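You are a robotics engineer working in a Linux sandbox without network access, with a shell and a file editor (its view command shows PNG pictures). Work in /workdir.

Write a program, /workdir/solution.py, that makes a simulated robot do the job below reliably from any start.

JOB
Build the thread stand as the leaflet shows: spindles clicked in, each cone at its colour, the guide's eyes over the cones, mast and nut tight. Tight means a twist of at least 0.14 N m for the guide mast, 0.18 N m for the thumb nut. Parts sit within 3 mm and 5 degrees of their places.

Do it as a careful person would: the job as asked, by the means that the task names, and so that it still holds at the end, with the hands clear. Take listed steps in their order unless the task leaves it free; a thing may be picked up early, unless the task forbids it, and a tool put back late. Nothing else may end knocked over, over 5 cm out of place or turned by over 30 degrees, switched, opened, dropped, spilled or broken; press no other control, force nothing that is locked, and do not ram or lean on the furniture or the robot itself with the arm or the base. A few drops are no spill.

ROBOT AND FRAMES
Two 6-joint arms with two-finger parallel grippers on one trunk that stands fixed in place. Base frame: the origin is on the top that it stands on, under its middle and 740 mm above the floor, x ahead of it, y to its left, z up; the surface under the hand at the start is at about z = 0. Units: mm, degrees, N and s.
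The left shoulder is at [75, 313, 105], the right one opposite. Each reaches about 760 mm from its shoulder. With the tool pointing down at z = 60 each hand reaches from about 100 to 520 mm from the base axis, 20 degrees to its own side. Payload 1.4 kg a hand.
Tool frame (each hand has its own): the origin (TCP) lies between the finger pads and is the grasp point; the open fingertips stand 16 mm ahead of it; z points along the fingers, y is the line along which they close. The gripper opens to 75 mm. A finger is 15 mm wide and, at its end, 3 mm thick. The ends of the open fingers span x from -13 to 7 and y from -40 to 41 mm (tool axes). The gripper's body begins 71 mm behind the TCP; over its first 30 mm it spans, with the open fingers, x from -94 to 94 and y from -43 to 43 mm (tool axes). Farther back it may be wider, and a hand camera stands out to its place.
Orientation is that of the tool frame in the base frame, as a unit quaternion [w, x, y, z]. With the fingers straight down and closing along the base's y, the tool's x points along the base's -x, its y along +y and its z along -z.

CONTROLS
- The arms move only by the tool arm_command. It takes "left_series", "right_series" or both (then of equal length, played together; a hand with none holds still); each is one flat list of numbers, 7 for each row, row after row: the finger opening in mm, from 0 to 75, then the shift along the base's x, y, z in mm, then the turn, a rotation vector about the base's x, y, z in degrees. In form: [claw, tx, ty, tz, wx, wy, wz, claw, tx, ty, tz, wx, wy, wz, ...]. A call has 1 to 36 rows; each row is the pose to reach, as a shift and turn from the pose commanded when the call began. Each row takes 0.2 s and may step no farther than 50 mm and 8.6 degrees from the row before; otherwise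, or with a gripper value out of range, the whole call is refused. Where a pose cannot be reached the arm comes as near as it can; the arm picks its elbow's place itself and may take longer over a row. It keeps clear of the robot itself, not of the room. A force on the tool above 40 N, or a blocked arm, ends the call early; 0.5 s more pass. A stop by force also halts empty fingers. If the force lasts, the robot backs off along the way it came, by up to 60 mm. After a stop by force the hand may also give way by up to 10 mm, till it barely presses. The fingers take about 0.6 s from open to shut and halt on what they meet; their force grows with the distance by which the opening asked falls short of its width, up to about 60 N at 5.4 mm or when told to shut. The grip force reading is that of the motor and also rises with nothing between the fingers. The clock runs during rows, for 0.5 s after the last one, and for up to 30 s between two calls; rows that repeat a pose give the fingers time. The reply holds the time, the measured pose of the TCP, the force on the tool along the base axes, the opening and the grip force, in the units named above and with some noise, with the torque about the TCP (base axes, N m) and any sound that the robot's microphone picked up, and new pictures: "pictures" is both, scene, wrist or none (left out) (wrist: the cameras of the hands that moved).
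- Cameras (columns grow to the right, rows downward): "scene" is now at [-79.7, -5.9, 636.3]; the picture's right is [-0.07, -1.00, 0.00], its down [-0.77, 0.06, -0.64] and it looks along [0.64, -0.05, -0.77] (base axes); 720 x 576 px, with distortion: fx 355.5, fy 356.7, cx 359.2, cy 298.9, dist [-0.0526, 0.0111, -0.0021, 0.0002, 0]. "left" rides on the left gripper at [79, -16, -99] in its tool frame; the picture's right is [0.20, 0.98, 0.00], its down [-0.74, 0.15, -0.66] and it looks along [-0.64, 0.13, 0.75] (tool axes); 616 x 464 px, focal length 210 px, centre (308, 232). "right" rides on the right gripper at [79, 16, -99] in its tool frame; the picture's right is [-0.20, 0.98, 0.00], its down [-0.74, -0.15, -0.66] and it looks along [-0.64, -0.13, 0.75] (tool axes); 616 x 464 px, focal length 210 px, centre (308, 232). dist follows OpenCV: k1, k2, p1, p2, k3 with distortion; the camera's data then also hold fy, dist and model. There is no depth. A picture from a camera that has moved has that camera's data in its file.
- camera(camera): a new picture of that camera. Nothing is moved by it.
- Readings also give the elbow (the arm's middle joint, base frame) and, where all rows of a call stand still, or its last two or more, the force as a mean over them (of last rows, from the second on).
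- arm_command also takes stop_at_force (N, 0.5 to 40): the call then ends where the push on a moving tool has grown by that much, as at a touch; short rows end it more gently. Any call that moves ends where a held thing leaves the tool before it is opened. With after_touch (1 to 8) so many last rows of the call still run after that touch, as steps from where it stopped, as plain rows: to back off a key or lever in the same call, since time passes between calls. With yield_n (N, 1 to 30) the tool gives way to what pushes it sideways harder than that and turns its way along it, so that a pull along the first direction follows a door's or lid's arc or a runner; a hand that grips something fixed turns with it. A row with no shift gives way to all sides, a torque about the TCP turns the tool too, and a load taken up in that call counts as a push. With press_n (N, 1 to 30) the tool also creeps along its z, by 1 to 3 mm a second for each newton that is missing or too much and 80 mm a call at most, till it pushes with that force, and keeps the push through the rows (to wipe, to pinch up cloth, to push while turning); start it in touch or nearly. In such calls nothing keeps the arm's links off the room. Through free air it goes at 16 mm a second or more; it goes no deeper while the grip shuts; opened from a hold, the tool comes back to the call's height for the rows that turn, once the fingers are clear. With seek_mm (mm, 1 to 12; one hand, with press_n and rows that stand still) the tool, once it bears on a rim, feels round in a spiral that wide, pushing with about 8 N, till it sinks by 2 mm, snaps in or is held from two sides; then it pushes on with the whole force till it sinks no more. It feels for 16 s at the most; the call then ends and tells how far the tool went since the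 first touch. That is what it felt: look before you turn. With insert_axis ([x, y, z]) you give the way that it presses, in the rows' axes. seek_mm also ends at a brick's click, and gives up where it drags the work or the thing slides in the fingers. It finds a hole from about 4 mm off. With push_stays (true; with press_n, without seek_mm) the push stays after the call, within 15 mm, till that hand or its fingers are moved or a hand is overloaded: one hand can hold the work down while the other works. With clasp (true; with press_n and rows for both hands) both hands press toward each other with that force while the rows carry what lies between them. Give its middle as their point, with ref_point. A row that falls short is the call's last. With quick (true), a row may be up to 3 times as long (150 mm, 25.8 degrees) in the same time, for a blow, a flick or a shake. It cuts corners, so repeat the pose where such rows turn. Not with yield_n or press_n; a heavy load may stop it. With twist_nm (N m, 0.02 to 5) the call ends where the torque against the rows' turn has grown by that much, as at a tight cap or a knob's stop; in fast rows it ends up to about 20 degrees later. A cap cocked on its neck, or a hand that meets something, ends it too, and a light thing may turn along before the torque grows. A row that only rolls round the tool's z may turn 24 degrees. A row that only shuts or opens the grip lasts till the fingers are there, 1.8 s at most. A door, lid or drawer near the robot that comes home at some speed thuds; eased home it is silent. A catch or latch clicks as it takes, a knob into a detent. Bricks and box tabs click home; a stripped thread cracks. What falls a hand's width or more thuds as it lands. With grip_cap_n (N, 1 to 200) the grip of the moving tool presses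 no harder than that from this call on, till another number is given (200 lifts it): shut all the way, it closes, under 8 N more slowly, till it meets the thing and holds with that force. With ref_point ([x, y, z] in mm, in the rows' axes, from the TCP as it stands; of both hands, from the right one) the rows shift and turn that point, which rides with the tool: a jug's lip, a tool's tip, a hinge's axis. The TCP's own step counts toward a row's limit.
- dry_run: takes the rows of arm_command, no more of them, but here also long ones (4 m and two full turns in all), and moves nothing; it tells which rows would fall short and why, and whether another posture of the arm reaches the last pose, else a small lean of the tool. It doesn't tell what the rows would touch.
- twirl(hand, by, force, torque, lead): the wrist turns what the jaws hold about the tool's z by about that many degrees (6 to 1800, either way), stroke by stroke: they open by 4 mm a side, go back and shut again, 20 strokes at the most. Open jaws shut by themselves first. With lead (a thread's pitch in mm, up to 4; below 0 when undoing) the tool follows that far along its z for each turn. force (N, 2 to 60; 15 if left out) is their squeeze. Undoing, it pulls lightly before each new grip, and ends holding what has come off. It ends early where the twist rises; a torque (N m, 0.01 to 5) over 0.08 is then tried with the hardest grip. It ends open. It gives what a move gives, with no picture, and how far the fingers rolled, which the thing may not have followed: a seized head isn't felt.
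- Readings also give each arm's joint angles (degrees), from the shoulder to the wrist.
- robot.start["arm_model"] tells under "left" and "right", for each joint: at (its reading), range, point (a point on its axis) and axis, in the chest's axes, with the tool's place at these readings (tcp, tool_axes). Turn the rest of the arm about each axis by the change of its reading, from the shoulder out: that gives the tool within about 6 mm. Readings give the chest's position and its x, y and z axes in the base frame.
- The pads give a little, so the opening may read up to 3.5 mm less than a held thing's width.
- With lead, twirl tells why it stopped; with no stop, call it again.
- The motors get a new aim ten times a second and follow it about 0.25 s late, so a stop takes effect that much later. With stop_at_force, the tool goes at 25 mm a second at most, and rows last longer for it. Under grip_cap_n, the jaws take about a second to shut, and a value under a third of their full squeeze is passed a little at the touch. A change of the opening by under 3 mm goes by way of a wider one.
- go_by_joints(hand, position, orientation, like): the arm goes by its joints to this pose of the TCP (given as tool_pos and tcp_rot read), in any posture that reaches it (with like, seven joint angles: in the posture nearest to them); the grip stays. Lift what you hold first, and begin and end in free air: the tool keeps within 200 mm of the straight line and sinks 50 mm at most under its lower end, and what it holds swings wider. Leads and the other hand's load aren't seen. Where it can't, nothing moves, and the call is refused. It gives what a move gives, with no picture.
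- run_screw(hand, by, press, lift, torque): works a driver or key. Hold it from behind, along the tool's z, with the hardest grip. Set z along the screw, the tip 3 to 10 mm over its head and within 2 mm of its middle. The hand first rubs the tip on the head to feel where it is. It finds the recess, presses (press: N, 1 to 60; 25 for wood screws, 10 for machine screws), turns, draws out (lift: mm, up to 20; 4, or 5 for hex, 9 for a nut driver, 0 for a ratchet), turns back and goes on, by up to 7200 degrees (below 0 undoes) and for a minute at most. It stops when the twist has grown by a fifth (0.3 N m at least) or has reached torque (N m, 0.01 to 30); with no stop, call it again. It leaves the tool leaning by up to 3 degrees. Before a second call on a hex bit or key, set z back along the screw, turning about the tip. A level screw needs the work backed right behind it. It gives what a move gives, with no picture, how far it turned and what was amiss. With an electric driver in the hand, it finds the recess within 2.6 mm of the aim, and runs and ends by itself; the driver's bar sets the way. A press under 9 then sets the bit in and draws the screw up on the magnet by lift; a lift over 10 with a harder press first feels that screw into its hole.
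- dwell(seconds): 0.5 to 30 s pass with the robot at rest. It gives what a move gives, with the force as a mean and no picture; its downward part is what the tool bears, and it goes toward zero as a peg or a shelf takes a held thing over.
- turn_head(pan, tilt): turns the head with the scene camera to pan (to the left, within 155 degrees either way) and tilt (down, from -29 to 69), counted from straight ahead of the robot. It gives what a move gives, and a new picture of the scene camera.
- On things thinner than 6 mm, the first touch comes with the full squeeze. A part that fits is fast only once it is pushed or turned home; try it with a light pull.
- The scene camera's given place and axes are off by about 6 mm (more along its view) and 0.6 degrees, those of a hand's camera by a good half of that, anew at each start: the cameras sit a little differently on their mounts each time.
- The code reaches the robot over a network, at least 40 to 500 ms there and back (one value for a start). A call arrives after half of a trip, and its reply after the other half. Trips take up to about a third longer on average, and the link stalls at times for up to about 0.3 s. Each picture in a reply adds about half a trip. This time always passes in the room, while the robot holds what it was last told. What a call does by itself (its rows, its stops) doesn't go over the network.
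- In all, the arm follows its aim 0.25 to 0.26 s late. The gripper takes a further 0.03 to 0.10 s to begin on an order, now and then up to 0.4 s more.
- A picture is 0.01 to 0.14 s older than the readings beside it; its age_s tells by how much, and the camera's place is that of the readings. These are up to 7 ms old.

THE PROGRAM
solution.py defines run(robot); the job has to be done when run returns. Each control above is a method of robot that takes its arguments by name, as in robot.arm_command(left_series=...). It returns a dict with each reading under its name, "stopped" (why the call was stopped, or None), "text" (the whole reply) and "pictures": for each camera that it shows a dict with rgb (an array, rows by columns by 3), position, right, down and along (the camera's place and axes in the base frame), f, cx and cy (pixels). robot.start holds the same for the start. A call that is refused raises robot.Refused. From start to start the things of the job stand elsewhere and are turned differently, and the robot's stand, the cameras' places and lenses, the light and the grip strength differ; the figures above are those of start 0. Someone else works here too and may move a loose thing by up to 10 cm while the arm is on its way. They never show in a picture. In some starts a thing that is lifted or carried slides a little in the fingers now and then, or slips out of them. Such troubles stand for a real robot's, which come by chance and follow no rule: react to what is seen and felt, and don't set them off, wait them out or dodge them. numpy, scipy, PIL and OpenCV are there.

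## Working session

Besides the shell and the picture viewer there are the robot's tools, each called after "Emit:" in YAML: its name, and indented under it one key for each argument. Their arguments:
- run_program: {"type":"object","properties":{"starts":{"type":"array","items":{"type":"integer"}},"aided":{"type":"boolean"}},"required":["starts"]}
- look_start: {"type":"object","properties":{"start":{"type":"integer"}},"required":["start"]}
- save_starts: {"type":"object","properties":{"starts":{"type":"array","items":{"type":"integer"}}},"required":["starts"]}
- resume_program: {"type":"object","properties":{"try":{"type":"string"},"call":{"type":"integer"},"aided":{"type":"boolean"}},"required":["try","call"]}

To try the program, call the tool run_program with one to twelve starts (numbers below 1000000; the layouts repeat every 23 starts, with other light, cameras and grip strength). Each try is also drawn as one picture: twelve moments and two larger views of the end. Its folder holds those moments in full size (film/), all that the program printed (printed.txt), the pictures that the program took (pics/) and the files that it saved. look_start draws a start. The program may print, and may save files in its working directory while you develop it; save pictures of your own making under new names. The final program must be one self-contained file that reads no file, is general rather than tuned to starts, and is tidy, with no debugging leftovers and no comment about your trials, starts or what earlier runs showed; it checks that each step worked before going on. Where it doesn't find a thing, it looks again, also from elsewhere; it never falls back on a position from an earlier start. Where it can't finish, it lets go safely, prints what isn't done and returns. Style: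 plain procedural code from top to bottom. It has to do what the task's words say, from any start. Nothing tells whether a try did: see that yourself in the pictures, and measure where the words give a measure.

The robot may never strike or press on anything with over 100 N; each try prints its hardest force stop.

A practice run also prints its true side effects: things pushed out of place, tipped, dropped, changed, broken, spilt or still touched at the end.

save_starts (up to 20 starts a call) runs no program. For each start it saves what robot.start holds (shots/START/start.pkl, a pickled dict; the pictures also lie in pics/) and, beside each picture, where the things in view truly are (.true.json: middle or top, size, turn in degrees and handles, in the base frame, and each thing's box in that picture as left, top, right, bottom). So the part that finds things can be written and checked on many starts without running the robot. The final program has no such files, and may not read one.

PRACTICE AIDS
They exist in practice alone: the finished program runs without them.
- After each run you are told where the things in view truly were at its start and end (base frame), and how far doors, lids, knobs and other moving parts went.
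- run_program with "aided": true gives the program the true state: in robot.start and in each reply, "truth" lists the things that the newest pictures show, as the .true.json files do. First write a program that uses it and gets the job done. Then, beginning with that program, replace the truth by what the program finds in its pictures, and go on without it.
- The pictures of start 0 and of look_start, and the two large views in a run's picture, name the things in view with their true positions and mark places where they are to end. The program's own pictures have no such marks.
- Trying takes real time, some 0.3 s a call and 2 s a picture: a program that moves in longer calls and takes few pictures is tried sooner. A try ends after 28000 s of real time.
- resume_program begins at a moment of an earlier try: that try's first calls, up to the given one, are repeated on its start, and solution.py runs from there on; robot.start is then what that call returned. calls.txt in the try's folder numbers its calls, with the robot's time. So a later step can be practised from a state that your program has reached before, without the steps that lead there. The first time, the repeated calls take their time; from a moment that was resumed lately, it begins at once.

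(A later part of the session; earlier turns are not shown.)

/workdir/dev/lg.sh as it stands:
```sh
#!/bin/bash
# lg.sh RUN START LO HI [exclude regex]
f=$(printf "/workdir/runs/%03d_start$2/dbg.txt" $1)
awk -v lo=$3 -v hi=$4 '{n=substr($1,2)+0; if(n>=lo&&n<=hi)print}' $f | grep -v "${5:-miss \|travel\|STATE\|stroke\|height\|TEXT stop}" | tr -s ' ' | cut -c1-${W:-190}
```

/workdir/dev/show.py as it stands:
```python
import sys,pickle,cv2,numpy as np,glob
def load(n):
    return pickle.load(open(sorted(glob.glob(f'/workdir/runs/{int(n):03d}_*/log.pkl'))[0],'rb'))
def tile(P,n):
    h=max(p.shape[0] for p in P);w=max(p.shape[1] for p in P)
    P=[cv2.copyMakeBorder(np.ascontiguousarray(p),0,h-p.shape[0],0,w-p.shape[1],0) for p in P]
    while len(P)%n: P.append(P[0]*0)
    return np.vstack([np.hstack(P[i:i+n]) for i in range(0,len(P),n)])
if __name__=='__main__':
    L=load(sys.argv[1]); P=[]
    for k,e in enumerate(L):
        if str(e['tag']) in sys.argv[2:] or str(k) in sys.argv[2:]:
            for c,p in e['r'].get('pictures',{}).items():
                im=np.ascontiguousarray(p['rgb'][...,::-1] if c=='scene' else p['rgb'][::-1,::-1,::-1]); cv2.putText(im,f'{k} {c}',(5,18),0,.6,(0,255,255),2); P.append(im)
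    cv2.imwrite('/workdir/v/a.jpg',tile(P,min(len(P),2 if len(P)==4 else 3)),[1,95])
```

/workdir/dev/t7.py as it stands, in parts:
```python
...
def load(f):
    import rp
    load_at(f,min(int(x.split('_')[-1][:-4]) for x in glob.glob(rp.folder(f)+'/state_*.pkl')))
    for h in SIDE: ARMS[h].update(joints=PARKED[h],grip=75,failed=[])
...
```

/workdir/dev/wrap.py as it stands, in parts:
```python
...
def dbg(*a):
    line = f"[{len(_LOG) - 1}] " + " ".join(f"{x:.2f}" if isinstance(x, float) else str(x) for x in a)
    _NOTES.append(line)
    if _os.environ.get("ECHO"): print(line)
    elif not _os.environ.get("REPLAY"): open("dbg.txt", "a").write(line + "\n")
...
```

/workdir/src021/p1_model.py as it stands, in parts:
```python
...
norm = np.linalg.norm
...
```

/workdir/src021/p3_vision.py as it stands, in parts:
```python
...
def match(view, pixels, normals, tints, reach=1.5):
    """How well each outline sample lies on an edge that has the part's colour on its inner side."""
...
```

View /workdir/runs/021_start117/film.png

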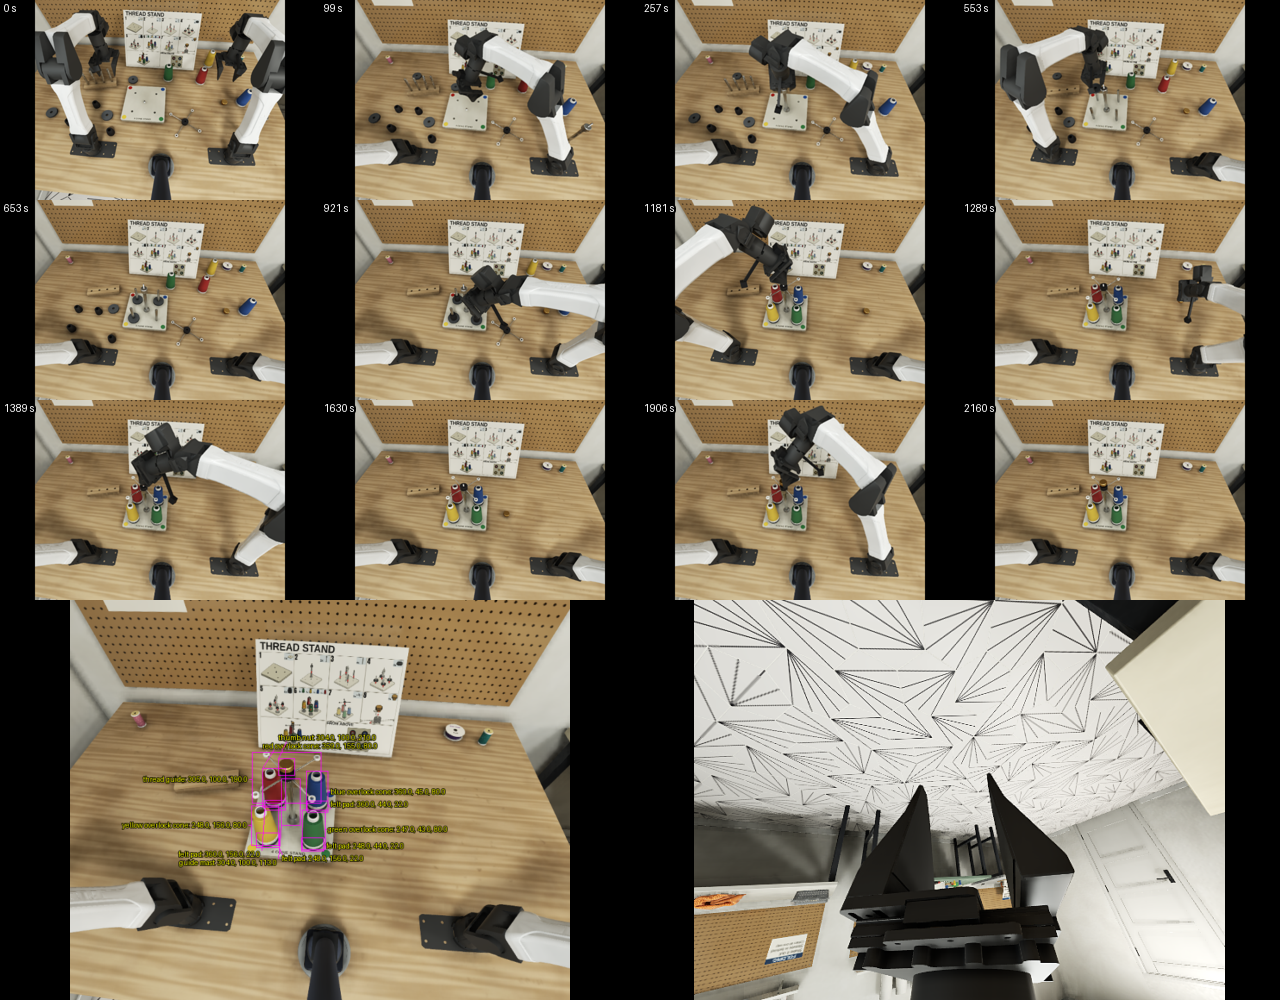

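```bash
cd /workdir/dev; W=170 ./lg.sh 21 117 715 801 "travel\|STATE\|TEXT stop\|look" | head -120; echo; W=200 ./lg.sh 21 117 715 740 "miss\|travel\|lowered\|aim" | head -20
```

```text
[715] find nut right True (0.94, 0.56, 369, -231, 13, 64, -59) (0.69, 0.41, 371, -230, 15, 90, -106) (0.65, 0.4, 369, -230, 13, 113, 118)
[715] PLAN nut right 1.25 50.00 [ 364.18 -221.51 7.77] [ 0. 0. 181.]
[720] miss [-0.97 -0.08 -2.85] [-0.02 -0.28 0.05]
[721] miss [-0.32 0.04 -1.04] [-0.07 -0.1 -0.06]
[722] gap 28.20 [-0.34 -0.34 -1.06]
[724] held 28.20 0 [ 0.49 -0.14 0.49 0.09 0.31 -0.05]
[727] held 28.20 0 [-0.57 -0.08 0.6 0.03 -0.12 -0.05]
[729] held 28.20 0 [-0.14 -0.03 0.25 0.02 0.32 -0. ]
[729] aim [0. 0.] [-0.07 -0.1 ]
[729] miss [-0.2 1.1 3.22] [ 1.03 -0.58 0.16]
[730] miss [-0.48 -0.1 -2.38] [ 0.11 -0.06 0.13]
[731] miss [-1.48 -0.03 3.43] [ 0.66 -0.57 0.3 ]
[732] miss [ 1.07 -0.22 -1.75] [ 0.02 -0.31 -0.42]
[733] miss [-0.04 -0.82 2.67] [ 0.69 -0.49 -0.37]
[734] miss [-0.13 -0.78 2.23] [ 0.79 -0.12 -0.67]
[735] miss [-0.59 0.62 -1.21] [ 0.42 -0.03 0.04]
[736] lowered [-1.76 -0.38 -0.94] [ 0. -0.2 -0.2]
[738] held 28.20 0 [-0.15 -0.02 0.21 0.01 0.11 0.01]
[738] aim [1.5 0.22] [-0.06 -0.13]
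[738] miss [4.47 3.95 0.12] [ 0.52 -0.52 -0.33]
[739] miss [ 0.58 -0.33 1.72] [0.12 0.02 0.33]
[740] miss [-0.08 0.13 -1.61] [-0.31 0.25 0.72]
[741] lowered [ 0.6 0.99 -0.83] [-0.8 -1.5 -1.1]
[743] held 28.20 0 [-0.08 -0. 0.14 -0.03 0.15 0.02]
[743] aim [ 0.27 -0.54] [-0.05 -0.14]
[743] miss [0.57 2.34 0.39] [ 0.51 -0.25 -0.21]
[744] miss [-1.25 -1.35 -0.49] [-0.21 -0.02 -0.3 ]
[745] miss [-0.25 -0.26 3.29] [ 0.13 -0.44 -0.16]
[746] miss [-0.06 0.7 -1.28] [-0.34 -0.13 -0.15]
[747] miss [0.5 0.01 0.5 ] [-0.04 -0.16 -0.93]
[748] lowered [-1.24 0.77 -1.12] [-0.8 -1. -2.3]
[750] held 28.20 0 [-0.07 -0. 0.1 -0.04 -0.11 0.03]
[750] aim [ 1.43 -1.06] [-0.05 -0.15]
[750] miss [ 0.85 0.38 -3.13] [-0.03 -0.2 -0.06]
[751] miss [ 0.74 -0.02 -3.06] [ 0.15 0.09 -0.33]
[752] miss [-0.27 0.06 -1.46] [0.05 0.06 0.14]
[753] lowered [ 0.8 1.81 -0.76] [0. 0.5 1. ]
[755] held 28.20 0 [-0.12 -0.01 0.2 -0.04 -0.18 0.04]
[755] aim [ 0.3 -1.73] [-0.05 -0.16]
[755] miss [-0.66 0.45 0.81] [-0.1 -0.02 0.19]
[756] miss [-0.63 0.14 0.34] [-0.13 0.03 0.05]
[757] miss [-0.06 -0.26 0.28] [-0.18 0.02 -0.06]
[758] lowered [ 0.26 1.68 -0.88] [-0.4 -0.6 -0.6]
[760] held 28.20 0 [-0.05 -0.01 0.07 0. 0.08 0.02]
[760] aim [-0.08 -3.07] [-0.04 -0.18]
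[760] miss [ 0.11 -0.19 -0.48] [-0.01 -0.19 -0.36]
[761] lowered [-0.17 1.63 -0.71] [-0.7 -0.5 0.1]
[763] held 28.20 0 [-0.07 -0.01 0.1 -0.01 -0.11 0.02]
[763] aim [0.06 0.09] [-0.05 -0.19]
[763] miss [-1.47 1.18 -1.94] [-0.24 0.15 0.13]
[764] miss [-0.79 -0.6 1. ] [ 0.03 -0.05 -0.8 ]
[765] miss [-0.09 -0.48 1.93] [ 0. -0.3 -0.51]
[766] miss [ 1.11 1.16 -5.06] [-0.66 0.24 -0.77]
[767] miss [-0.29 0.67 -1.51] [-0.21 0.22 -0.84]
[768] lowered [ 1.39 2.66 -1.58] [ 0.2 -0.4 -0.3]
[770] held 28.20 0 [-0.03 -0. 0.06 -0. 0.02 0.01]
[770] aim [-0.97 -0.62] [-0.04 -0.19]
[770] miss [0.37 0.79 0.27] [ 0.1 -0.05 -0.04]
[771] miss [-0.67 -1.33 -1.27] [-0.33 0.26 -0.03]
[772] miss [0.34 0.26 0.44] [ 0.12 -0.06 -0.01]
[773] lowered [ 1.68 2.3 -1.15] [-1.3 -0.1 0.6]
[775] held 28.20 0 [-0.06 -0.01 0.09 -0. 0.01 0. ]
[775] aim [-0.05 -3.18] [-0.04 -0.2 ]
[775] miss [ 1.18 -1.34 -0.25] [ 0.01 -0.34 -0.2 ]
[776] miss [ 1.39 -0.21 3.14] [ 0.53 -0.44 0.04]
[777] miss [ 0.46 -0.13 -3.78] [-0.11 0.3 0.23]
[778] miss [0.78 2.1 3.46] [ 0.68 -0.24 0.7 ]
[779] miss [-0.31 -1.02 1.01] [ 0.27 -0.26 0.73]
[780] miss [-0.31 0.64 2.92] [ 0.65 -0.22 0.73]
[781] miss [-1.3 -2.02 -4.06] [-0.42 0. 0.95]
[783] lowered [ 0.26 0.79 -0.98] [-1.1 0.1 1.3]
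[785] held 28.20 0 [-0.04 -0. 0.06 -0.01 -0.03 0.02]
[785] aim [ 0.71 -2.23] [-0.04 -0.21]
[785] miss [ 1.08 2. -0.16] [ 0.05 -0.22 -0.1 ]
[786] miss [-0.54 0.4 1.25] [ 0.15 -0.3 0. ]
[787] miss [ 1.33 -0.12 -1.88] [-0.17 -0.1 -0.82]
[788] miss [ 0.2 -0.15 0.47] [ 0.16 -0.13 -0.64]
[789] lowered [ 1.15 1.48 -1.09] [-0.3 0.3 0.5]
[791] held 28.20 0 [-0.02 -0. 0.02 -0.02 -0.03 0. ]
[791] aim [-1.81 -0.1 ] [-0.04 -0.21]
[791] miss [-2.04 2.32 -0.48] [-0.09 0. 0.18]
[792] miss [ 0.85 -0.14 -1.17] [-0.3 -0.17 -1.04]
[793] miss [ 0.46 -0.51 -0.13] [ 0.04 0.11 -1.54]
[794] miss [ 0.02 -0.37 0.05] [-0.02 0.14 -1.21]
[795] lowered [ 1.89 2.93 -0.92] [0.2 0. 1.3]
[797] held 28.20 0 [-0.02 -0.01 0.04 0. 0.03 0. ]
[797] aim [-2.57 -0.95] [-0.04 -0.22]
[797] miss [-0.4 0.41 -1.25] [ 0.17 -0.1 0.07]
[798] miss [-0.51 -0.28 -0.48] [ 0.12 -0.4 0.32]
[799] miss [ 0.23 -0.4 -0.31] [ 0.23 -0.2 0.01]
[800] lowered [ 0.85 2.02 -0.97] [-0.4 -1.3 0.1]
[801] TROUBLE the nut does not go on

[715] look right plate:Y nut:Y
[715] find nut right True (0.94, 0.56, 369, -231, 13, 64, -59) (0.69, 0.41, 371, -230, 15, 90, -106) (0.65, 0.4, 369, -230, 13, 113, 118)
[715] PLAN nut right 1.25 50.00 [ 364.18 -221.51 7.77] [ 0. 0. 181.]
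[718] look right nut:Y(0.77/0.52/1.0/0.6)
[720] look right nut:Y(0.75/0.55/1.0/0.7)
[722] gap 28.20 [-0.34 -0.34 -1.06]
[724] look right nut:Y(0.84/0.60/0.7/0.8)
[724] held 28.20 0 [ 0.49 -0.14 0.49 0.09 0.31 -0.05]
[727] look right nut:Y(0.75/0.38/0.7/0.7) plate:?() guide:Y(0.64/0.43/0.8/1.0) mast:Y(0.91/0.71/0.3/1.7)
[727] held 28.20 0 [-0.57 -0.08 0.6 0.03 -0.12 -0.05]
[729] look right nut:Y(0.82/0.41/0.7/0.5) plate:?() guide:Y(0.60/0.47/0.9/1.0) mast:Y(0.88/0.74/0.3/1.4)
[729] held 28.20 0 [-0.14 -0.03 0.25 0.02 0.32 -0. ]
[738] look right nut:Y(0.79/0.42/0.7/0.6) plate:?() guide:Y(0.64/0.47/0.9/1.3) mast:Y(0.84/0.70/0.3/1.0)
[738] held 28.20 0 [-0.15 -0.02 0.21 0.01 0.11 0.01]
```

```bash
cd /workdir/dev; W=150 ./lg.sh 21 117 801 1145 "travel\|STATE\|TEXT stop\|look\|miss\|held" | head -150
```

```text
[801] TROUBLE the nut does not go on
[807] aim [0. 0.] [-0.04 -0.23]
[813] lowered [ 0.3 0.53 -1.06] [-0.2 0.1 1.2]
[815] aim [-0.73 -0.83] [-0.04 -0.24]
[818] lowered [ 0.32 1.53 -0.82] [-0.5 -0.1 -0.2]
[820] aim [-0.21 -2.09] [-0.04 -0.24]
[828] lowered [ 0.67 0.79 -0.94] [ 0.1 -0.5 0. ]
[830] aim [-1.78 -1.4 ] [-0.05 -0.25]
[835] lowered [ 0.92 2.03 -1.03] [0.6 1.3 2. ]
[837] aim [ 0.77 -1.64] [-0.05 -0.26]
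[843] lowered [ 1.03 1.6 -0.98] [0.2 0. 0.7]
[845] aim [-2.08 -2.57] [-0.05 -0.26]
[849] lowered [ 2.01 2.12 -0.85] [-0.2 0.7 0. ]
[851] aim [-3.26 -2.8 ] [-0.05 -0.26]
[857] lowered [-0.19 0.78 -1.23] [-0.2 -0.9 0.9]
[859] aim [-1.99 -2.16] [-0.05 -0.27]
[862] lowered [ 0.84 1.33 -0.96] [0.2 0. 1.1]
[864] aim [-0.24 0.66] [-0.06 -0.28]
[867] lowered [ 0.86 1.21 -1.07] [0.6 0. 0.7]
[869] aim [-1.18 -3.42] [-0.06 -0.28]
[875] lowered [ 0.18 1.35 -0.87] [ 0.1 0.8 -0.2]
[877] aim [-2.42 -0.55] [-0.06 -0.29]
[881] lowered [ 1.53 1.59 -1. ] [-0.1 1. 1.2]
[883] aim [ 0.6 -2.53] [-0.07 -0.29]
[887] lowered [ 0.1 0.7 -1.08] [0. 0.1 0.5]
[888] TROUBLE the nut does not go on
[901] glance []
[905] glance []
[919] find nut right True (1.09, 0.68, 292, -101, 10, 1, 96) (0.9, 0.56, 287, -98, 13, 62, -5) (0.73, 0.45, 289, -104, 15, 90, 111)
[919] PLAN nut right 0.49 40.00 [ 292.42 -101.24 -0.03] [ 0. 0. 181.]
[929] gap 28.50 [-0.41 -0.2 -0.35]
[936] aim [0. 0.] [-0.08 -0.26]
[941] lowered [ 0.4 1.38 -0.95] [-1. -0.7 0.5]
[943] aim [-0.38 -1.25] [-0.07 -0.27]
[947] lowered [ 0.77 1.18 -0.98] [1.3 0.3 1.3]
[949] aim [-1.65 -1.17] [-0.07 -0.26]
[953] lowered [ 0.61 2.69 -1.22] [-0.8 0.1 0.9]
[955] aim [-1.41 -2.55] [-0.07 -0.26]
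[958] lowered [ 0.5 0.98 -1.3 ] [-1. -0.2 -0.7]
[960] aim [ 0.75 -2.08] [-0.07 -0.26]
[963] lowered [ 0.92 1.98 -0.73] [1.3 1. 3.8]
[965] aim [-2.03 -1.86] [-0.07 -0.26]
[968] lowered [ 1.75 2.85 -1.14] [-1.4 0.4 -0.8]
[970] aim [-2.77 -2.48] [-0.07 -0.26]
[971] lowered [ 1.5 2.81 -1.19] [0.4 1.2 1.7]
[973] aim [-1. -3.88] [-0.07 -0.26]
[977] lowered [ 1.4 2.08 -1.32] [ 0.5 -0.5 0.9]
[979] aim [-3.23 -2.86] [-0.08 -0.26]
[982] lowered [ 0.94 1.64 -1.42] [-0.7 0.5 2. ]
[984] aim [ 0.7 -0.54] [-0.08 -0.26]
[986] lowered [ 0.74 1.57 -1.44] [ 0.6 -0.5 -0.4]
[988] aim [ 0.42 -2.81] [-0.07 -0.26]
[992] lowered [ 0.21 1.74 -1.25] [-0.3 -0.5 1.1]
[994] aim [-1.9 -2.01] [-0.08 -0.26]
[997] lowered [ 0.84 1.07 -1.28] [ 0. -0.4 -0.9]
[998] TROUBLE the nut does not go on
[1004] aim [0. 0.] [-0.07 -0.26]
[1009] lowered [ 0.73 2. -1.16] [-0.2 0.8 1.4]
[1011] aim [-0.4 -1.37] [-0.08 -0.25]
[1015] lowered [-0.08 0.45 -1.46] [-0.3 1. 3.1]
[1017] aim [ 0.64 -0.69] [-0.08 -0.26]
[1020] lowered [ 0.35 1.12 -1.5 ] [ 0.5 -0.2 0.8]
[1021] lowered [ 1.93 4.64 -5.2 ] [-0.6 -1.3 0.4]
[1022] seen at [ 1.63 4.11 -4.75] 1.34
[1023] screw 5.22 109.45 9.45
[1025] stroke 0 [-0.05 0.01 0.01] [3.15 1.13 4.85] 28.50
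[1027] height 5.22 0.01
[1030] stroke 1 [-0.18 -0.06 0.05] [2.21 0.05 8.94] 28.80
[1034] stroke 2 [ 0.06 -0.02 0.01] [-1.01 -0.08 1.87] 28.50
[1036] height 4.80 0.01
[1039] stroke 3 [-0.16 -0.12 -0.01] [2.73 0.32 8.78] 28.20
[1043] stroke 4 [-0.12 -0.01 0. ] [0.73 0.2 7.07] 28.80
[1045] height 4.80 0.01
[1048] stroke 5 [-0.08 0.02 0.03] [-0.42 -0.25 4.4 ] 28.80
[1052] stroke 6 [-0.07 -0.14 0.05] [1.92 0.84 5.91] 28.20
[1054] height 3.62 0.03
[1057] stroke 7 [-0.08 0.05 0.02] [ 1.64 -0.12 1.92] 28.80
[1061] stroke 8 [ 0.04 -0.03 0.06] [1.26 0.18 1.21] 28.80
[1063] height 3.63 0.05
[1066] stroke 9 [-0.04 0.08 0.04] [-1.62 0.14 -0.9 ] 28.50
[1070] stroke 10 [-0.12 -0.08 0.05] [0.87 0.36 5.03] 28.50
[1072] height 1.99 0.05
[1075] stroke 11 [-0.27 -0.07 0.03] [1.43 0.14 9.21] 28.80
[1079] stroke 12 [-0.21 -0.03 0.02] [0.27 0.36 0.44] 28.50
[1081] height 2.00 0.05
[1084] stroke 13 [-0.2 -0.14 0.04] [ 2.19 -0.44 4.33] 28.50
[1088] stroke 14 [-0.19 0.02 0.08] [-0.2 0.23 3.2 ] 28.80
[1090] height 2.01 0.06
[1093] stroke 15 [-0.16 0.02 0.05] [ 0.5 -0.29 3.55] 28.50
[1097] stroke 16 [-0.17 -0.05 0.06] [0.34 0.79 1.73] 28.50
[1099] height 0.57 0.07
[1102] stroke 17 [-0.01 0.07 0.01] [ 0.11 0.71 -2.75] 28.80
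[1106] stroke 18 [0.01 0.07 0.01] [-1.62 0.16 -5.12] 28.80
[1108] height 0.57 0.06
[1111] stroke 19 [-0.11 0.05 0.03] [1.5 0.03 3.74] 28.20
[1115] stroke 20 [-0.07 -0.07 0. ] [ 0.58 -0.44 9.05] 28.20
[1117] height 0.57 0.06
[1120] stroke 21 [-0.02 -0.01 -0.01] [ 0.15 -0.78 -3.3 ] 28.80
[1124] STOPPED stopped in row 15 (right hand): the torque grew by the amount asked; the commanded pose is now the measured one
[1125] stroke 22 [ 0.02 0.11 -0.06] [ 2.64 2.26 -1.78] 28.80
[1127] twist 0.50 [-0.04 -0.03 0.3 ] [-1.3 -1.4 -0.4] -1.03 28.50
[1128] twist 0.70 [-0.15 -0.19 0.31] [-1. -0.8 -0.3] -1.63 28.50
[1129] twist 0.70 [-0.15 -0.22 0.36] [-1.7 -0.5 -0.3] -1.14 28.50
[1130] twist 0.70 [-0.17 -0.21 0.34] [-2.2 -1.6 -1. ] -0.91 28.50
[1131] twist 0.70 [-0.19 -0.24 0.34] [-1.9 -0.9 0.2] -0.61 28.50
[1132] twist 0.70 [-0.17 -0.14 0.39] [-0.4 1.4 1.6] -1.10 28.50
[1133] twist 0.70 [-0.1 -0.13 0.39] [-1.6 -0.6 0. ] -1.02 28.50
[1134] twist 0.70 [-0.2 -0.17 0.4 ] [-1. 0.3 -0.2] -0.86 28.50
[1135] twist 0.70 [-0.12 -0.12 0.4 ] [-0.7 -0.7 0. ] -0.83 28.50
[1136] twist 0.70 [-0.09 -0.12 0.46] [-1.6 -1.9 0. ] -0.69 28.50
[1139] height -1.12 0.06
[1141] PLACED nut 2 [-0.1 0.18 -1.25] 0.23 -0.00
```

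```bash
cd /workdir/dev; cat crop.py at.py lib.py rp.py; W=220 ./lg.sh 21 117 1000 1030 "travel\|STATE\|TEXT stop"
```

```text
"""crop.py mode scale x0 y0 x1 y1 cols RUN:START:i,j,k ... (fractions of the upright picture)"""
import sys,cv2,numpy as np
import rp
from show import tile
mode=sys.argv[1]; s=float(sys.argv[2]); x0,y0,x1,y1=map(float,sys.argv[3:7]); P=[]
def add(t,im):
    h,w=im.shape[:2]; im=np.ascontiguousarray(im[int(h*y0):int(h*y1),int(w*x0):int(w*x1)]); cv2.putText(im,t,(5,18),0,.6,(0,255,255),2); P.append(im)
for a in sys.argv[8:]:
    f,want=a.rsplit(':',1); want=list(map(int,want.split(',')))
    if mode=='raw':
        L,F=rp.pics(rp.folder(f))
        for w in want:
            (i,c),p=max(((k,p) for k,p in F.items() if k[0]<=w),key=lambda x:x[0]); im=cv2.resize(cv2.imread(p),None,fx=s,fy=s,interpolation=cv2.INTER_CUBIC); add(f'{f}:{i}',im if c=='scene' else im[::-1,::-1])
    else: rp.replay(f,max(want),lambda G,i,v: add(f'{f}:{i}',rp.overlay(G,v,s=s)) if i in want else None)
cv2.imwrite('/workdir/v/a.jpg',tile(P,int(sys.argv[7])),[1,92])
"""at.py cols RUN:START:x,y:lo-hi[:n] ... : crops about a table point from the pictures in which it is largest"""
exec(open('lib.py').read())
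import rp
P=[]
for a in sys.argv[2:]:
    r,s,xy,rng_,*n=a.split(':'); lo,hi=map(int,rng_.split('-')); X=np.r_[list(map(float,xy.split(','))),15][:3]; load_at(f'{r}:{s}',lo); C=[]
    for (i,c) in sorted(FILES):
        if lo<=i<=hi:
            p=LOG[i]['r']['pictures'][c]; d=X-p['position']; l=np.array([d@p[k] for k in ('right','down','along')]); u=l[:2]/l[2]*p['f']+[p['cx'],p['cy']]
            if l[2]>40 and 20<u[0]<2*p['cx']-20 and 20<u[1]<2*p['cy']-20: C.append((l[2]/p['f'],i,c,u))
    n=int(n[0]) if n else 4; S=[x for x in C if x[2]=='scene'][-1:]+sorted(sorted([x for x in C if x[2]!='scene'],key=lambda x:x[0])[:n],key=lambda x:x[1])
    for mm,i,c,u in S[:n]:
        w=int(float(os.environ.get('MM',260))/mm); im=cv2.resize(cv2.getRectSubPix(cv2.imread(FILES[i,c]),(w,w),tuple(map(float,u))),(400,400),interpolation=cv2.INTER_CUBIC)
        im=np.ascontiguousarray(im if c=='scene' else im[::-1,::-1]); cv2.putText(im,f'{s}:{i}',(5,18),0,.6,(0,255,255),2); P.append(im)
cv2.imwrite('../v/a.jpg',tile(P,int(sys.argv[1])))
import os,sys,glob,pickle,json,time
sys.path.insert(0,'/workdir/dev')
from show import tile
for _f in sorted(glob.glob('/workdir/src/p*.py')): exec(compile(open(_f).read(),_f,'exec'))
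def dbg(*a):
    if os.environ.get("ECHO"): print(*a)
    NOTES.append(a)
NOTES=[]
np.set_printoptions(suppress=True,linewidth=190,precision=2)
def ortho(view,name,rgb,w=40,z0=-8,z1=None,s=6,draw=True):
    kind=PARTS[name]['kind'];pose=PARTS[name]['fit']['pose'] if PARTS[name].get('fit') else part_pose(name); eye=camera_pose(view)[0]
    z1=z1 or HEIGHT[kind]+8; c=pose[0]+pose[1][:,2]*(z0+z1)/2
    d=(c-eye)/norm(c-eye); u=np.cross(d,pose[1][:,2]);u/=norm(u); v=np.cross(u,d); hh=max((z1-z0)/2,w*.8)
    a,b=np.meshgrid(np.arange(-w,w,1/s),np.arange(hh,-hh,-1/s))
    im=cv2.remap(np.ascontiguousarray(rgb[...,::-1]),np.float32(pixels_of(view,c+a[...,None]*u+b[...,None]*v)),None,cv2.INTER_CUBIC); im=(255*(im/255)**.7).astype(np.uint8)
    if draw:
      for X in outline(view,kind,pose,standing_frusta(name))[0]:
        r=X-eye; Y=eye+r*((c-eye)@d)/(r@d)-c; cv2.circle(im,(int((Y@u+w)*s+.5),int((hh-Y@v)*s+.5)),1,(255,0,255),-1)
    return im
def overlay(view,rgb,names=None,s=1):
    im=np.ascontiguousarray(rgb[...,::-1]).copy(); im[cv2.Canny(view['hidden'].astype(np.uint8)*255,50,100)>0]=(255,255,0); im=cv2.resize(im,None,fx=s,fy=s,interpolation=cv2.INTER_CUBIC)
    for n in names or PARTS:
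        X=outline(view,PARTS[n]['kind'],part_pose(n),standing_frusta(n))[0]
        for u,v in ((pixels_of(view,X)+.5)*s).astype(int): im[v:v+1+(s>1),u:u+1+(s>1)]=(255,0,255)
    return im if view['camera']=='scene' else np.ascontiguousarray(im[::-1,::-1])
def report():
    sd=np.sqrt(np.diag(BELIEF['cov']))
    for h in SIDE:
        sc=np.r_[np.full(18,1/DEG),1,1,1,np.full(3,1/DEG),1,1,1,np.full(3,1/DEG)]; v=value(h)*sc; s=sd[BELIEF['slots'][h]]*sc
        print(h,'off',v[:6],'flex',v[7:11],'play',v[12:18],'seat',v[18:24],'foot',v[24:],'sd',s[18:21])
    print('scene',value('scene')*np.r_[1,1,1,np.full(3,1/DEG)],'plate',part_pose('plate')[0],heading(part_pose('plate')[1])/DEG)
def load_at(f,i):
    """belief of the last saved state at or before call i"""
    import rp
    d=rp.folder(f); n=max(k for k in (int(x.split('_')[-1][:-4]) for x in glob.glob(d+'/state_*.pkl')) if k<=i); S=pickle.load(open(f'{d}/state_{n}.pkl','rb'))
    start_belief(); EMPTY_SPOTS.clear(); row=S.pop('RACK_HOLES',None)
    for k,v in S.items():
        if k in globals(): globals()[k].clear(); (globals()[k].extend if isinstance(v,list) else globals()[k].update)(v)
    if row is not None:
        for p in PARTS.values(): p['unsure']=False
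        (m,ax),_=BOXES.pop('rack'); set_part('rack','rack',(np.r_[m[:2],RACK_TOP],ax),pose_spread(3,.1,.1,2))
        for s in RACK_HOLES:
            if not PARTS[s].get('handled'): set_part(s,'spindle',(RACK_HOLES[s]-PIN*UP,np.eye(3)),pose_spread(.3,.2,.2,0),'rack',PIN)
    global LOG,FILES,AT
    LOG,FILES=rp.pics(d); AT=n
def view_at(i):
    global AT
    for e in LOG[AT+1:i+1]:
        if e['r']: note_reply(e['r'])
    AT=i; c=next(iter(LOG[i]['r']['pictures'])); rgb=cv2.imread(FILES[i,c])[...,::-1]
    v=make_view(c,dict(LOG[i]['r']['pictures'][c],rgb=rgb)); v['raw']=rgb; return v
def zoom(v,name,size=400,s=2):
    im=overlay(v,v['raw'],[name] if name in PARTS else ['plate'],s); c=pixels_of(v,middle_of(PART_KINDS[name],part_pose(name)) if name in PARTS else LOST[name])*s
    if v['camera']!='scene': c=np.array(im.shape[1::-1])-c
    return cv2.getRectSubPix(im,(size,size),tuple(map(float,np.clip(c,0,im.shape[1::-1]))))
"""Replay: rp.replay(run_folder, hook) runs that try's own solution.py (or the given one) on its logged replies."""
import os,sys,glob,pickle,cv2,numpy as np,re
os.environ["REPLAY"]="1"
from show import tile
class Done(BaseException): pass
def folder(f): return glob.glob(f'/workdir/runs/{f}')[0] if '_' in f else glob.glob(f'/workdir/runs/{int(f.split(":")[0]):03d}_start{f.split(":")[1]}')[0]
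def pics(d):
    L=pickle.load(open(d+'/log.pkl','rb')); F=sorted(glob.glob(d+'/pics/*.png'),key=lambda f:int(os.path.basename(f).split('_')[0])); F=[f for f in F if not os.path.basename(f).startswith('000')]
    need=[(i,c) for i,e in enumerate(L) if i and e['r'] for c in e['r']['pictures']]
    return L,dict(zip(need,F[-len(need):] if len(F)>len(need) and os.environ.get('TAIL') else F))
class Fake:
    class Refused(Exception): pass
    def __init__(s,d,stop): s.L,s.F=pics(d); s.start=s.L[0]['r']; [p.update(rgb=cv2.imread(f'{d}/pics/000_{c}.png')[...,::-1]) for c,p in s.start['pictures'].items() if os.path.exists(f'{d}/pics/000_{c}.png')]; s.i=0; s.stop=stop
    def __getattr__(s,name):
        def call(**k):
            s.i+=1
            if s.i>=len(s.L) or s.i>s.stop: raise Done
            e=s.L[s.i]
            if e['name']!=name: print('diverged at',s.i,name,e['name']); raise Done
            if e['r'] is None: raise s.Refused(e['refused'])
            r=dict(e['r']); r['pictures']={c:dict(p,rgb=cv2.imread(s.F[s.i,c])[...,::-1]) for c,p in r['pictures'].items()}
            return r
        return call
def overlay(G,view,names=None,s=1):
    im=np.uint8(view['rgb'][...,::-1]).copy(); im=cv2.resize(im,None,fx=s,fy=s,interpolation=cv2.INTER_CUBIC)
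    for n in G['PARTS'] if names is None else names:
        X=G['outline'](view,G['PARTS'][n]['kind'],G['part_pose'](n),G['standing_frusta'](n))[0]
        for u,v in ((G['pixels_of'](view,X)+.5)*s).astype(int): im[v:v+1+(s>2),u:u+1+(s>2)]=(255,0,255)
    return im if view['camera']=='scene' else np.ascontiguousarray(im[::-1,::-1])
def replay(f,stop=10**9,hook=None,src=None):
    d=folder(f); G={}; exec(compile(open(src or d+'/solution.py').read(),'solution.py','exec'),G); R=Fake(d,stop); G['R']=R
    if hook:
        look=G['look']
        def hooked(*a,**k):
            v=look(*a,**k); hook(G,R.i,v); return v
        G['look']=hooked
    try: G['run'](R)
    except Done: pass
    return G
if __name__=='__main__':
    # rp.py raw|fit RUN:START scale idx...
    mode,f,s=sys.argv[1],sys.argv[2],float(sys.argv[3]); want=list(map(int,sys.argv[4:])); P=[]
    def add(i,im):
        if s>1: h,w=im.shape[:2]; im=np.ascontiguousarray(im[int(h*.3):int(h*.88),int(w*.27):int(w*.73)])
        cv2.putText(im,str(i),(5,18),0,.6,(0,255,255),2); P.append(im)
    if mode=='raw':
        L,F=pics(folder(f))
        for w in want:
            (i,c),p=max(((k,p) for k,p in F.items() if k[0]<=w),key=lambda x:x[0]); im=cv2.resize(cv2.imread(p),None,fx=s,fy=s,interpolation=cv2.INTER_CUBIC); add(i,im if c=='scene' else np.ascontiguousarray(im[::-1,::-1]))
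    else: replay(f,max(want),lambda G,i,v: add(i,overlay(G,v,s=s)) if i in want else None)
    cv2.imwrite('/workdir/v/a.jpg',tile(P,min(len(P),2 if len(P)==4 else 3)),[1,92])
[1002] look right nut:Y(0.83/0.40/0.6/0.5) plate:?() guide:Y(0.60/0.46/0.7/0.7) mast:Y(0.77/0.65/0.4/0.6)
[1002] held 28.20 0 [-0. -0.01 -0. -0. 0. -0.01]
[1004] look right nut:Y(0.85/0.45/0.6/0.3) plate:?() guide:Y(0.66/0.43/0.7/2.3) mast:Y(0.82/0.67/0.4/0.7)
[1004] held 28.20 0 [-0.01 0. 0.02 0.01 0. 0.01]
[1004] aim [0. 0.] [-0.07 -0.26]
[1004] miss [-0.28 -0.67 2.79] [ 0.32 -0.3 -0.18]
[1005] miss [ 2.43 2.2 -2.74] [ 0.02 0.2 -0.33]
[1006] miss [1.21 1.76 2.1 ] [ 0.5 -0.16 0.17]
[1007] miss [0.66 0.47 3.28] [ 0.57 -0.15 0.07]
[1008] miss [-0.18 -0.77 0.36] [ 0.24 0.21 -0.06]
[1009] lowered [ 0.73 2. -1.16] [-0.2 0.8 1.4]
[1011] look right nut:Y(0.88/0.43/0.6/0.2) plate:?() guide:Y(0.71/0.44/0.7/0.6) mast:Y(0.81/0.65/0.4/0.8)
[1011] held 28.20 0 [-0.01 0. 0.01 0.02 -0.02 0.03]
[1011] aim [-0.4 -1.37] [-0.08 -0.25]
[1011] miss [ 0.44 -0.7 -0.54] [ 0.3 -0.12 -0.15]
[1012] miss [-0.31 -0.9 -0.91] [0.37 0.03 0.26]
[1013] miss [-0.05 -0.9 -0.93] [0.33 0.12 0.22]
[1014] miss [0.25 0.27 1.88] [ 0.58 -0.21 0.49]
[1015] lowered [-0.08 0.45 -1.46] [-0.3 1. 3.1]
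[1017] look right nut:Y(0.86/0.45/0.6/0.4) plate:?() guide:Y(0.68/0.44/0.7/1.0) mast:Y(0.79/0.67/0.4/0.7)
[1017] held 28.20 0 [-0.02 0. 0.02 -0.04 0. -0.02]
[1017] aim [ 0.64 -0.69] [-0.08 -0.26]
[1017] miss [ 1.2 1.08 -0.33] [-0.04 -0.14 -0.12]
[1018] miss [-0.15 -0.95 1.17] [ 0.29 0.09 -0.3 ]
[1019] miss [ 0.05 -0.19 0.54] [ 0.26 0.35 -0.57]
[1020] lowered [ 0.35 1.12 -1.5 ] [ 0.5 -0.2 0.8]
[1021] lowered [ 1.93 4.64 -5.2 ] [-0.6 -1.3 0.4]
[1022] look right nut:Y(0.82/0.46/0.6/0.9) plate:?() guide:Y(0.58/0.39/0.7/0.7) mast:Y(0.83/0.67/0.3/0.5)
[1022] held 28.20 0 [ 0.07 -0.01 -0.06 0.17 0.16 0.13]
[1022] seen at [ 1.63 4.11 -4.75] 1.34
[1023] screw 5.22 109.45 9.45
[1025] stroke 0 [-0.05 0.01 0.01] [3.15 1.13 4.85] 28.50
[1027] look right mast:Y(0.79/0.50/0.5/1.3) guide:Y(0.48/0.48/0.9/2.0) nut:N(0.61/0.22/1.0/1.2) plate:?()
[1027] height 5.22 0.01
[1030] stroke 1 [-0.18 -0.06 0.05] [2.21 0.05 8.94] 28.80
```

```bash
cd /workdir/dev; export OMP_NUM_THREADS=1 OPENBLAS_NUM_THREADS=1; time python3 crop.py fit 4 0.36 0.36 0.64 0.72 3 21:117:729,1017,1022; cp ../v/a.jpg ../v/b.jpg;  python3 crop.py raw 4 0.36 0.36 0.64 0.72 3 21:117:729,1017,1022; python3 -c "
import cv2,numpy as np
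a=cv2.imread('/workdir/v/a.jpg');b=cv2.imread('/workdir/v/b.jpg'); cv2.imwrite('/workdir/v/a.jpg',(255*(np.vstack([a,b])/255)**.65).astype(np.uint8))"
```

```text
Done: mast.
Done: spindles.
Trying again, as the pad is not where it was.
Done: felt pads.
Done: adapters.
diverged at 560 arm_command camera
calls 560 cpu 84 real 84Traceback (most recent call last):
  File "/workdir/dev/crop.py", line 15, in <module>
    cv2.imwrite('/workdir/v/a.jpg',tile(P,int(sys.argv[7])),[1,92])
                                   ~~~~^^^^^^^^^^^^^^^^^^^^
  File "/workdir/dev/show.py", line 5, in tile
    h=max(p.shape[0] for p in P);w=max(p.shape[1] for p in P)
ValueError: max() iterable argument is empty

real	1m24.131s
user	1m22.018s
sys	0m1.737s
Traceback (most recent call last):
  File "<string>", line 3, in <module>
    a=cv2.imread('/workdir/v/a.jpg');b=cv2.imread('/workdir/v/b.jpg'); cv2.imwrite('/workdir/v/a.jpg',(255*(np.vstack([a,b])/255)**.65).astype(np.uint8))
                                                                                                            ~~~~~~~~~^^^^^^^
ValueError: all the input array dimensions except for the concatenation axis must match exactly, but along dimension 1, the array at index 0 has size 2067 and the array at index 1 has size 1920
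```

View /workdir/v/a.jpg

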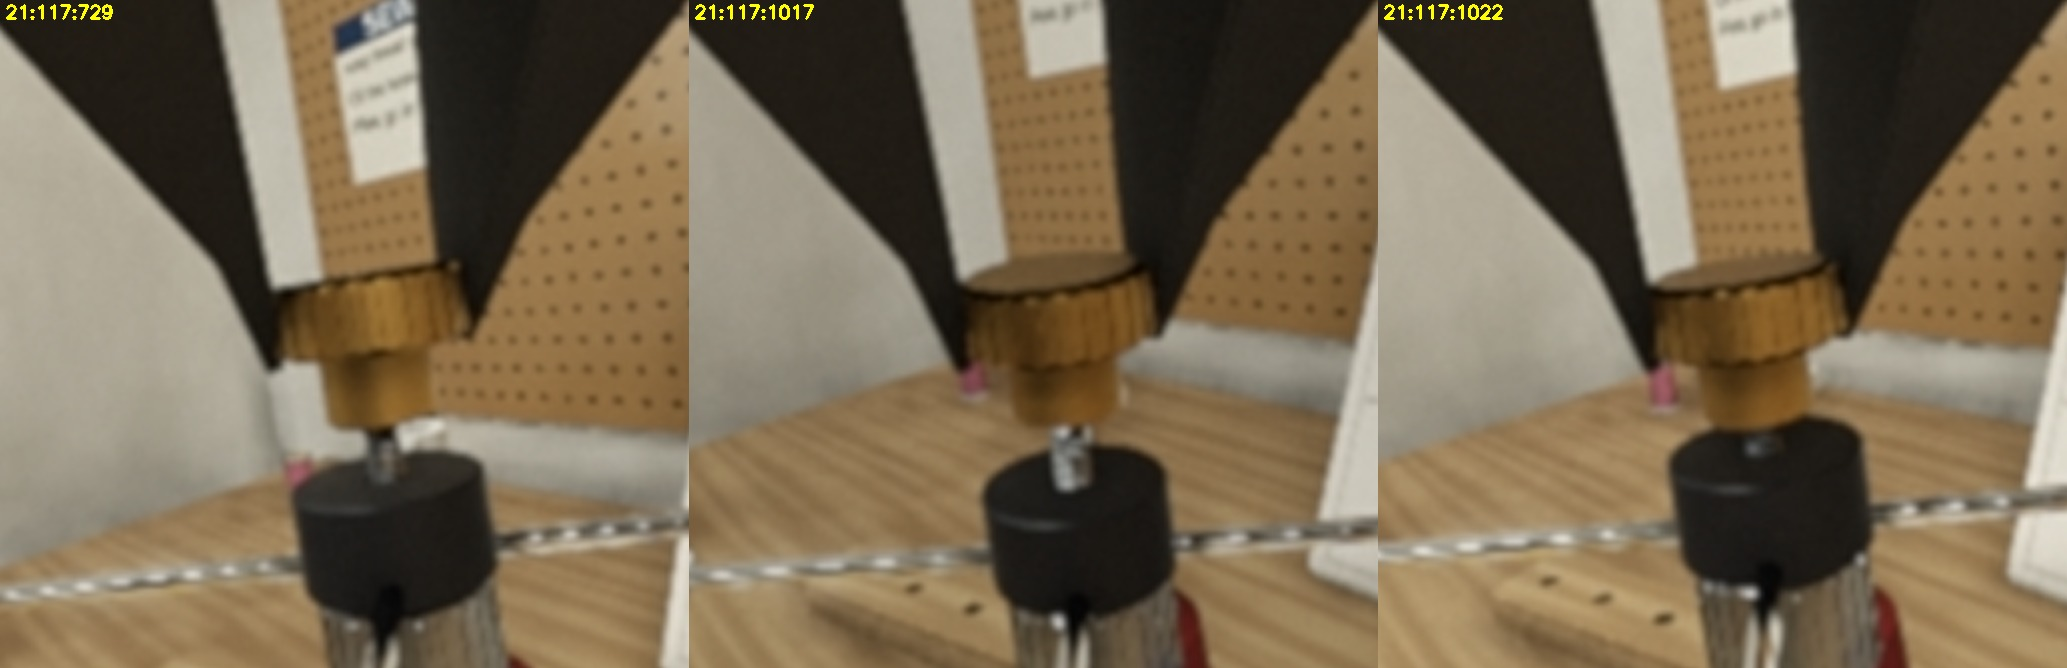

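```bash
cd /workdir/dev; cat > ins2.py <<'EOF'
import glob,pickle,re,sys,numpy as np,collections
from scipy.spatial.transform import Rotation
np.set_printoptions(suppress=True,precision=1,linewidth=200)
num=lambda s:np.array(list(map(float,re.findall(r'-?\d+\.\d*(?:e-?\d+)?',s))))
R=collections.defaultdict(list)
for d in sorted(sum((glob.glob(f'/workdir/runs/{int(r):03d}_start*') for r in sys.argv[1:]),[])):
    try: L=pickle.load(open(d+'/log.pkl','rb'))
    except Exception: continue
    last=None
    for l in open(d+'/dbg.txt'):
        m=re.match(r'\[(\d+)\] +(\S+) (.*)',l)
        if not m: continue
        i,k,r=int(m[1]),m[2],m[3]
        if k=='PLAN':
            kind=r.split()[0]; kind='cone' if kind in('red','blue','green','yellow') else kind; hand='left' if 'left' in r else 'right'; n=0; tilt=num(r)[1]; last=None
        elif k=='aim': aim=num(r)[:2]; n+=1
        elif k=='seen':
            v=num(r); A=Rotation.from_quat(np.roll(L[i-1]['r'][hand+'_tcp_rot'],-1)).as_matrix(); y=A[:2,1]/np.linalg.norm(A[:2,1]); x=np.array([y[1],-y[0]]); p=v[:2]+aim
            last=(p@x,p@y,n,tilt,d[14:].replace('_start',':'),hand[0])
        elif k in('screw','press','down') and last: R[kind].append(last); last=None
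for k,v in R.items():
    a=np.array([x[:3] for x in v]); print(k,len(a),'mean',a.mean(0),'sd',a.std(0),'max',abs(a).max(0))
    if k in('nut','guide','mast'): print('   ',' '.join(f'{x[4][1:]}{x[5]}{x[3]:.0f}:{x[0]:.1f},{x[1]:.1f}/{x[2]}' for x in v))
    else: print('   ',' '.join(f'{x[4][1:]}{x[5]}{x[3]:.0f}:{x[0]:.1f},{x[1]:.1f}/{x[2]}' for x in v if x[2]>3))
EOF
python3 ins2.py 17 18 20 21; W=150 ./lg.sh 21 117 919 960 "travel\|STATE\|TEXT stop\|miss\|aim\|lower"
```

```text
mast 33 mean [ 0.7 -0.1  1.2] sd [1.2 0.4 0.6] max [2.6 1.1 4. ]
    18:47r40:0.5,-0.1/4 18:48l80:0.8,1.1/2 18:53r50:1.4,-0.4/1 18:54r50:2.2,-0.2/1 18:59l40:0.9,-0.3/1 18:63r50:0.8,-0.8/1 18:73l50:1.2,-0.1/1 18:74r50:1.2,-0.2/1 18:79r50:0.5,-0.2/1 18:83l60:-1.9,-0.2/1 18:84l40:-1.2,-0.6/1 18:85r40:0.9,-0.3/1 20:101r50:2.6,-0.1/1 20:103r50:0.5,-0.1/1 20:104l50:2.5,0.3/1 20:108r40:-0.9,-0.1/1 20:110r50:0.9,-0.5/2 20:112l50:1.2,0.5/1 20:114r50:-0.2,-0.2/1 20:92r50:2.0,-0.5/1 20:93r40:-0.6,0.1/1 20:95l60:-1.8,0.5/1 21:115r40:-0.3,0.1/1 21:117r30:-1.7,0.7/2 21:118l70:0.8,0.1/1 21:124r50:2.1,-0.5/1 21:126r50:2.0,-0.4/1 21:127r50:-0.0,-0.3/1 21:133r50:0.7,-0.0/1 21:134l50:1.7,0.0/1 21:135l50:1.8,-0.3/1 21:136r40:0.7,0.0/1 21:137r50:1.3,0.1/1
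spindle 113 mean [-0.5  0.   1.2] sd [0.9 0.3 0.5] max [3.5 0.8 4. ]
    18:73l40:-0.5,0.2/4 20:101l65:0.4,0.0/4
pad 112 mean [ 0.2 -0.1  1.1] sd [0.7 0.5 0.3] max [3.3 1.1 3. ]
    
adapter 112 mean [ 0.4 -0.2  1.1] sd [0.9 0.5 1. ] max [ 3.3  1.2 11. ]
    18:79r40:2.4,0.4/11 20:92l40:0.9,-0.4/4
cone 106 mean [-1.2  0.1  1. ] sd [1.2 1.1 0. ] max [4.6 2.9 1. ]
    
guide 26 mean [ 0.2 -0.2  1.7] sd [0.5 0.5 1.5] max [1.4 1.1 6. ]
    18:47l40:-0.4,-0.1/1 18:48l40:0.5,0.0/6 18:53r30:0.2,-0.4/1 18:54r30:0.0,0.6/5 18:73l30:-0.1,-0.5/2 18:74l40:-0.3,0.3/6 18:79r40:0.4,0.2/1 18:83l40:-0.1,-0.3/1 18:84l30:-0.6,0.3/1 18:85r40:0.3,-0.7/1 20:101l40:0.4,-0.2/2 20:103r40:0.8,-0.6/1 20:110r30:0.3,0.6/2 20:92l40:0.4,-0.3/1 20:95l40:0.4,-0.6/1 21:115l40:0.3,-0.6/1 21:117l40:0.0,0.7/1 21:118l40:-0.1,-0.4/1 21:124l40:1.4,-0.8/1 21:126r40:0.0,-0.5/1 21:127r30:-0.3,-0.1/1 21:133r30:0.8,-0.5/1 21:134l30:1.1,-0.8/1 21:135l30:0.1,-0.9/2 21:136l40:0.2,1.1/1 21:137l30:-0.6,-0.1/1
nut 25 mean [0.9 0.  2.6] sd [0.9 0.3 3.4] max [ 4.1  0.5 15. ]
    18:47r40:0.5,-0.3/3 18:48r40:-0.1,-0.2/1 18:53r40:0.3,-0.1/1 18:54l50:0.8,0.0/1 18:73l40:1.1,0.2/2 18:74l40:0.5,0.1/1 18:79r40:1.4,-0.2/6 18:83r40:0.2,-0.3/1 18:85l40:0.6,0.4/1 20:101r60:1.2,-0.1/1 20:103r40:0.4,0.1/1 20:110r40:-0.2,0.2/1 20:92r65:1.8,0.2/1 20:95r40:0.5,-0.2/3 21:115r40:0.5,-0.1/1 21:117r40:4.1,-0.2/15 21:118r40:0.7,-0.0/2 21:124r40:0.3,-0.3/1 21:126r40:-0.1,0.3/2 21:127l40:0.5,-0.2/1 21:133l50:0.3,0.5/1 21:134r60:3.0,-0.4/12 21:135l40:1.2,0.2/2 21:136r40:0.5,0.2/1 21:137l40:1.4,0.4/2
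[919] look left nut:Y
[919] find nut right True (1.09, 0.68, 292, -101, 10, 1, 96) (0.9, 0.56, 287, -98, 13, 62, -5) (0.73, 0.45, 289, -104, 15, 90, 111)
[919] PLAN nut right 0.49 40.00 [ 292.42 -101.24 -0.03] [ 0. 0. 181.]
[925] look right nut:Y(0.79/0.69/1.0/0.7) green:Y pad 2:Y
[927] look right nut:Y(0.74/0.52/1.0/0.6)
[929] gap 28.50 [-0.41 -0.2 -0.35]
[931] look right nut:Y(0.82/0.57/0.6/0.4)
[931] held 28.50 0 [-0.64 -0.11 -0.21 0.04 -0.11 -0.02]
[934] look right nut:Y(0.90/0.43/0.6/0.8) plate:?() guide:Y(0.60/0.42/0.7/0.9) mast:Y(0.77/0.61/0.4/0.5)
[934] held 28.50 0 [-0.02 0.01 0.15 -0. 0.86 -0.08]
[936] look right nut:Y(0.78/0.42/0.6/0.5) plate:?() guide:Y(0.67/0.44/0.7/1.1) mast:Y(0.77/0.62/0.4/0.6)
[936] held 28.50 0 [-0.08 -0.01 0.17 -0. 0.31 -0.07]
[943] look right nut:Y(0.88/0.42/0.6/0.5) plate:?() guide:Y(0.69/0.43/0.7/0.7) mast:Y(0.80/0.67/0.4/0.7)
[943] held 28.20 0 [-0.08 -0.04 0.15 0.03 0.09 0.01]
[949] look right nut:Y(0.88/0.42/0.6/0.6) plate:?() guide:Y(0.70/0.43/0.7/0.3) mast:Y(0.74/0.65/0.4/0.7)
[949] held 28.20 0 [-0.11 -0.01 0.17 0. 0.03 0.03]
[955] look right nut:Y(0.88/0.38/0.6/0.6) plate:?() guide:Y(0.65/0.46/0.7/0.3) mast:Y(0.80/0.66/0.4/0.4)
[955] held 28.20 0 [-0.11 -0.04 0.15 0.05 -0.11 -0. ]
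[960] look right nut:Y(0.86/0.45/0.6/0.5) plate:?() guide:Y(0.67/0.44/0.7/0.6) mast:Y(0.76/0.66/0.4/0.6)
[960] held 28.20 0 [-0.08 -0.01 0.1 -0. 0.04 -0.03]
```

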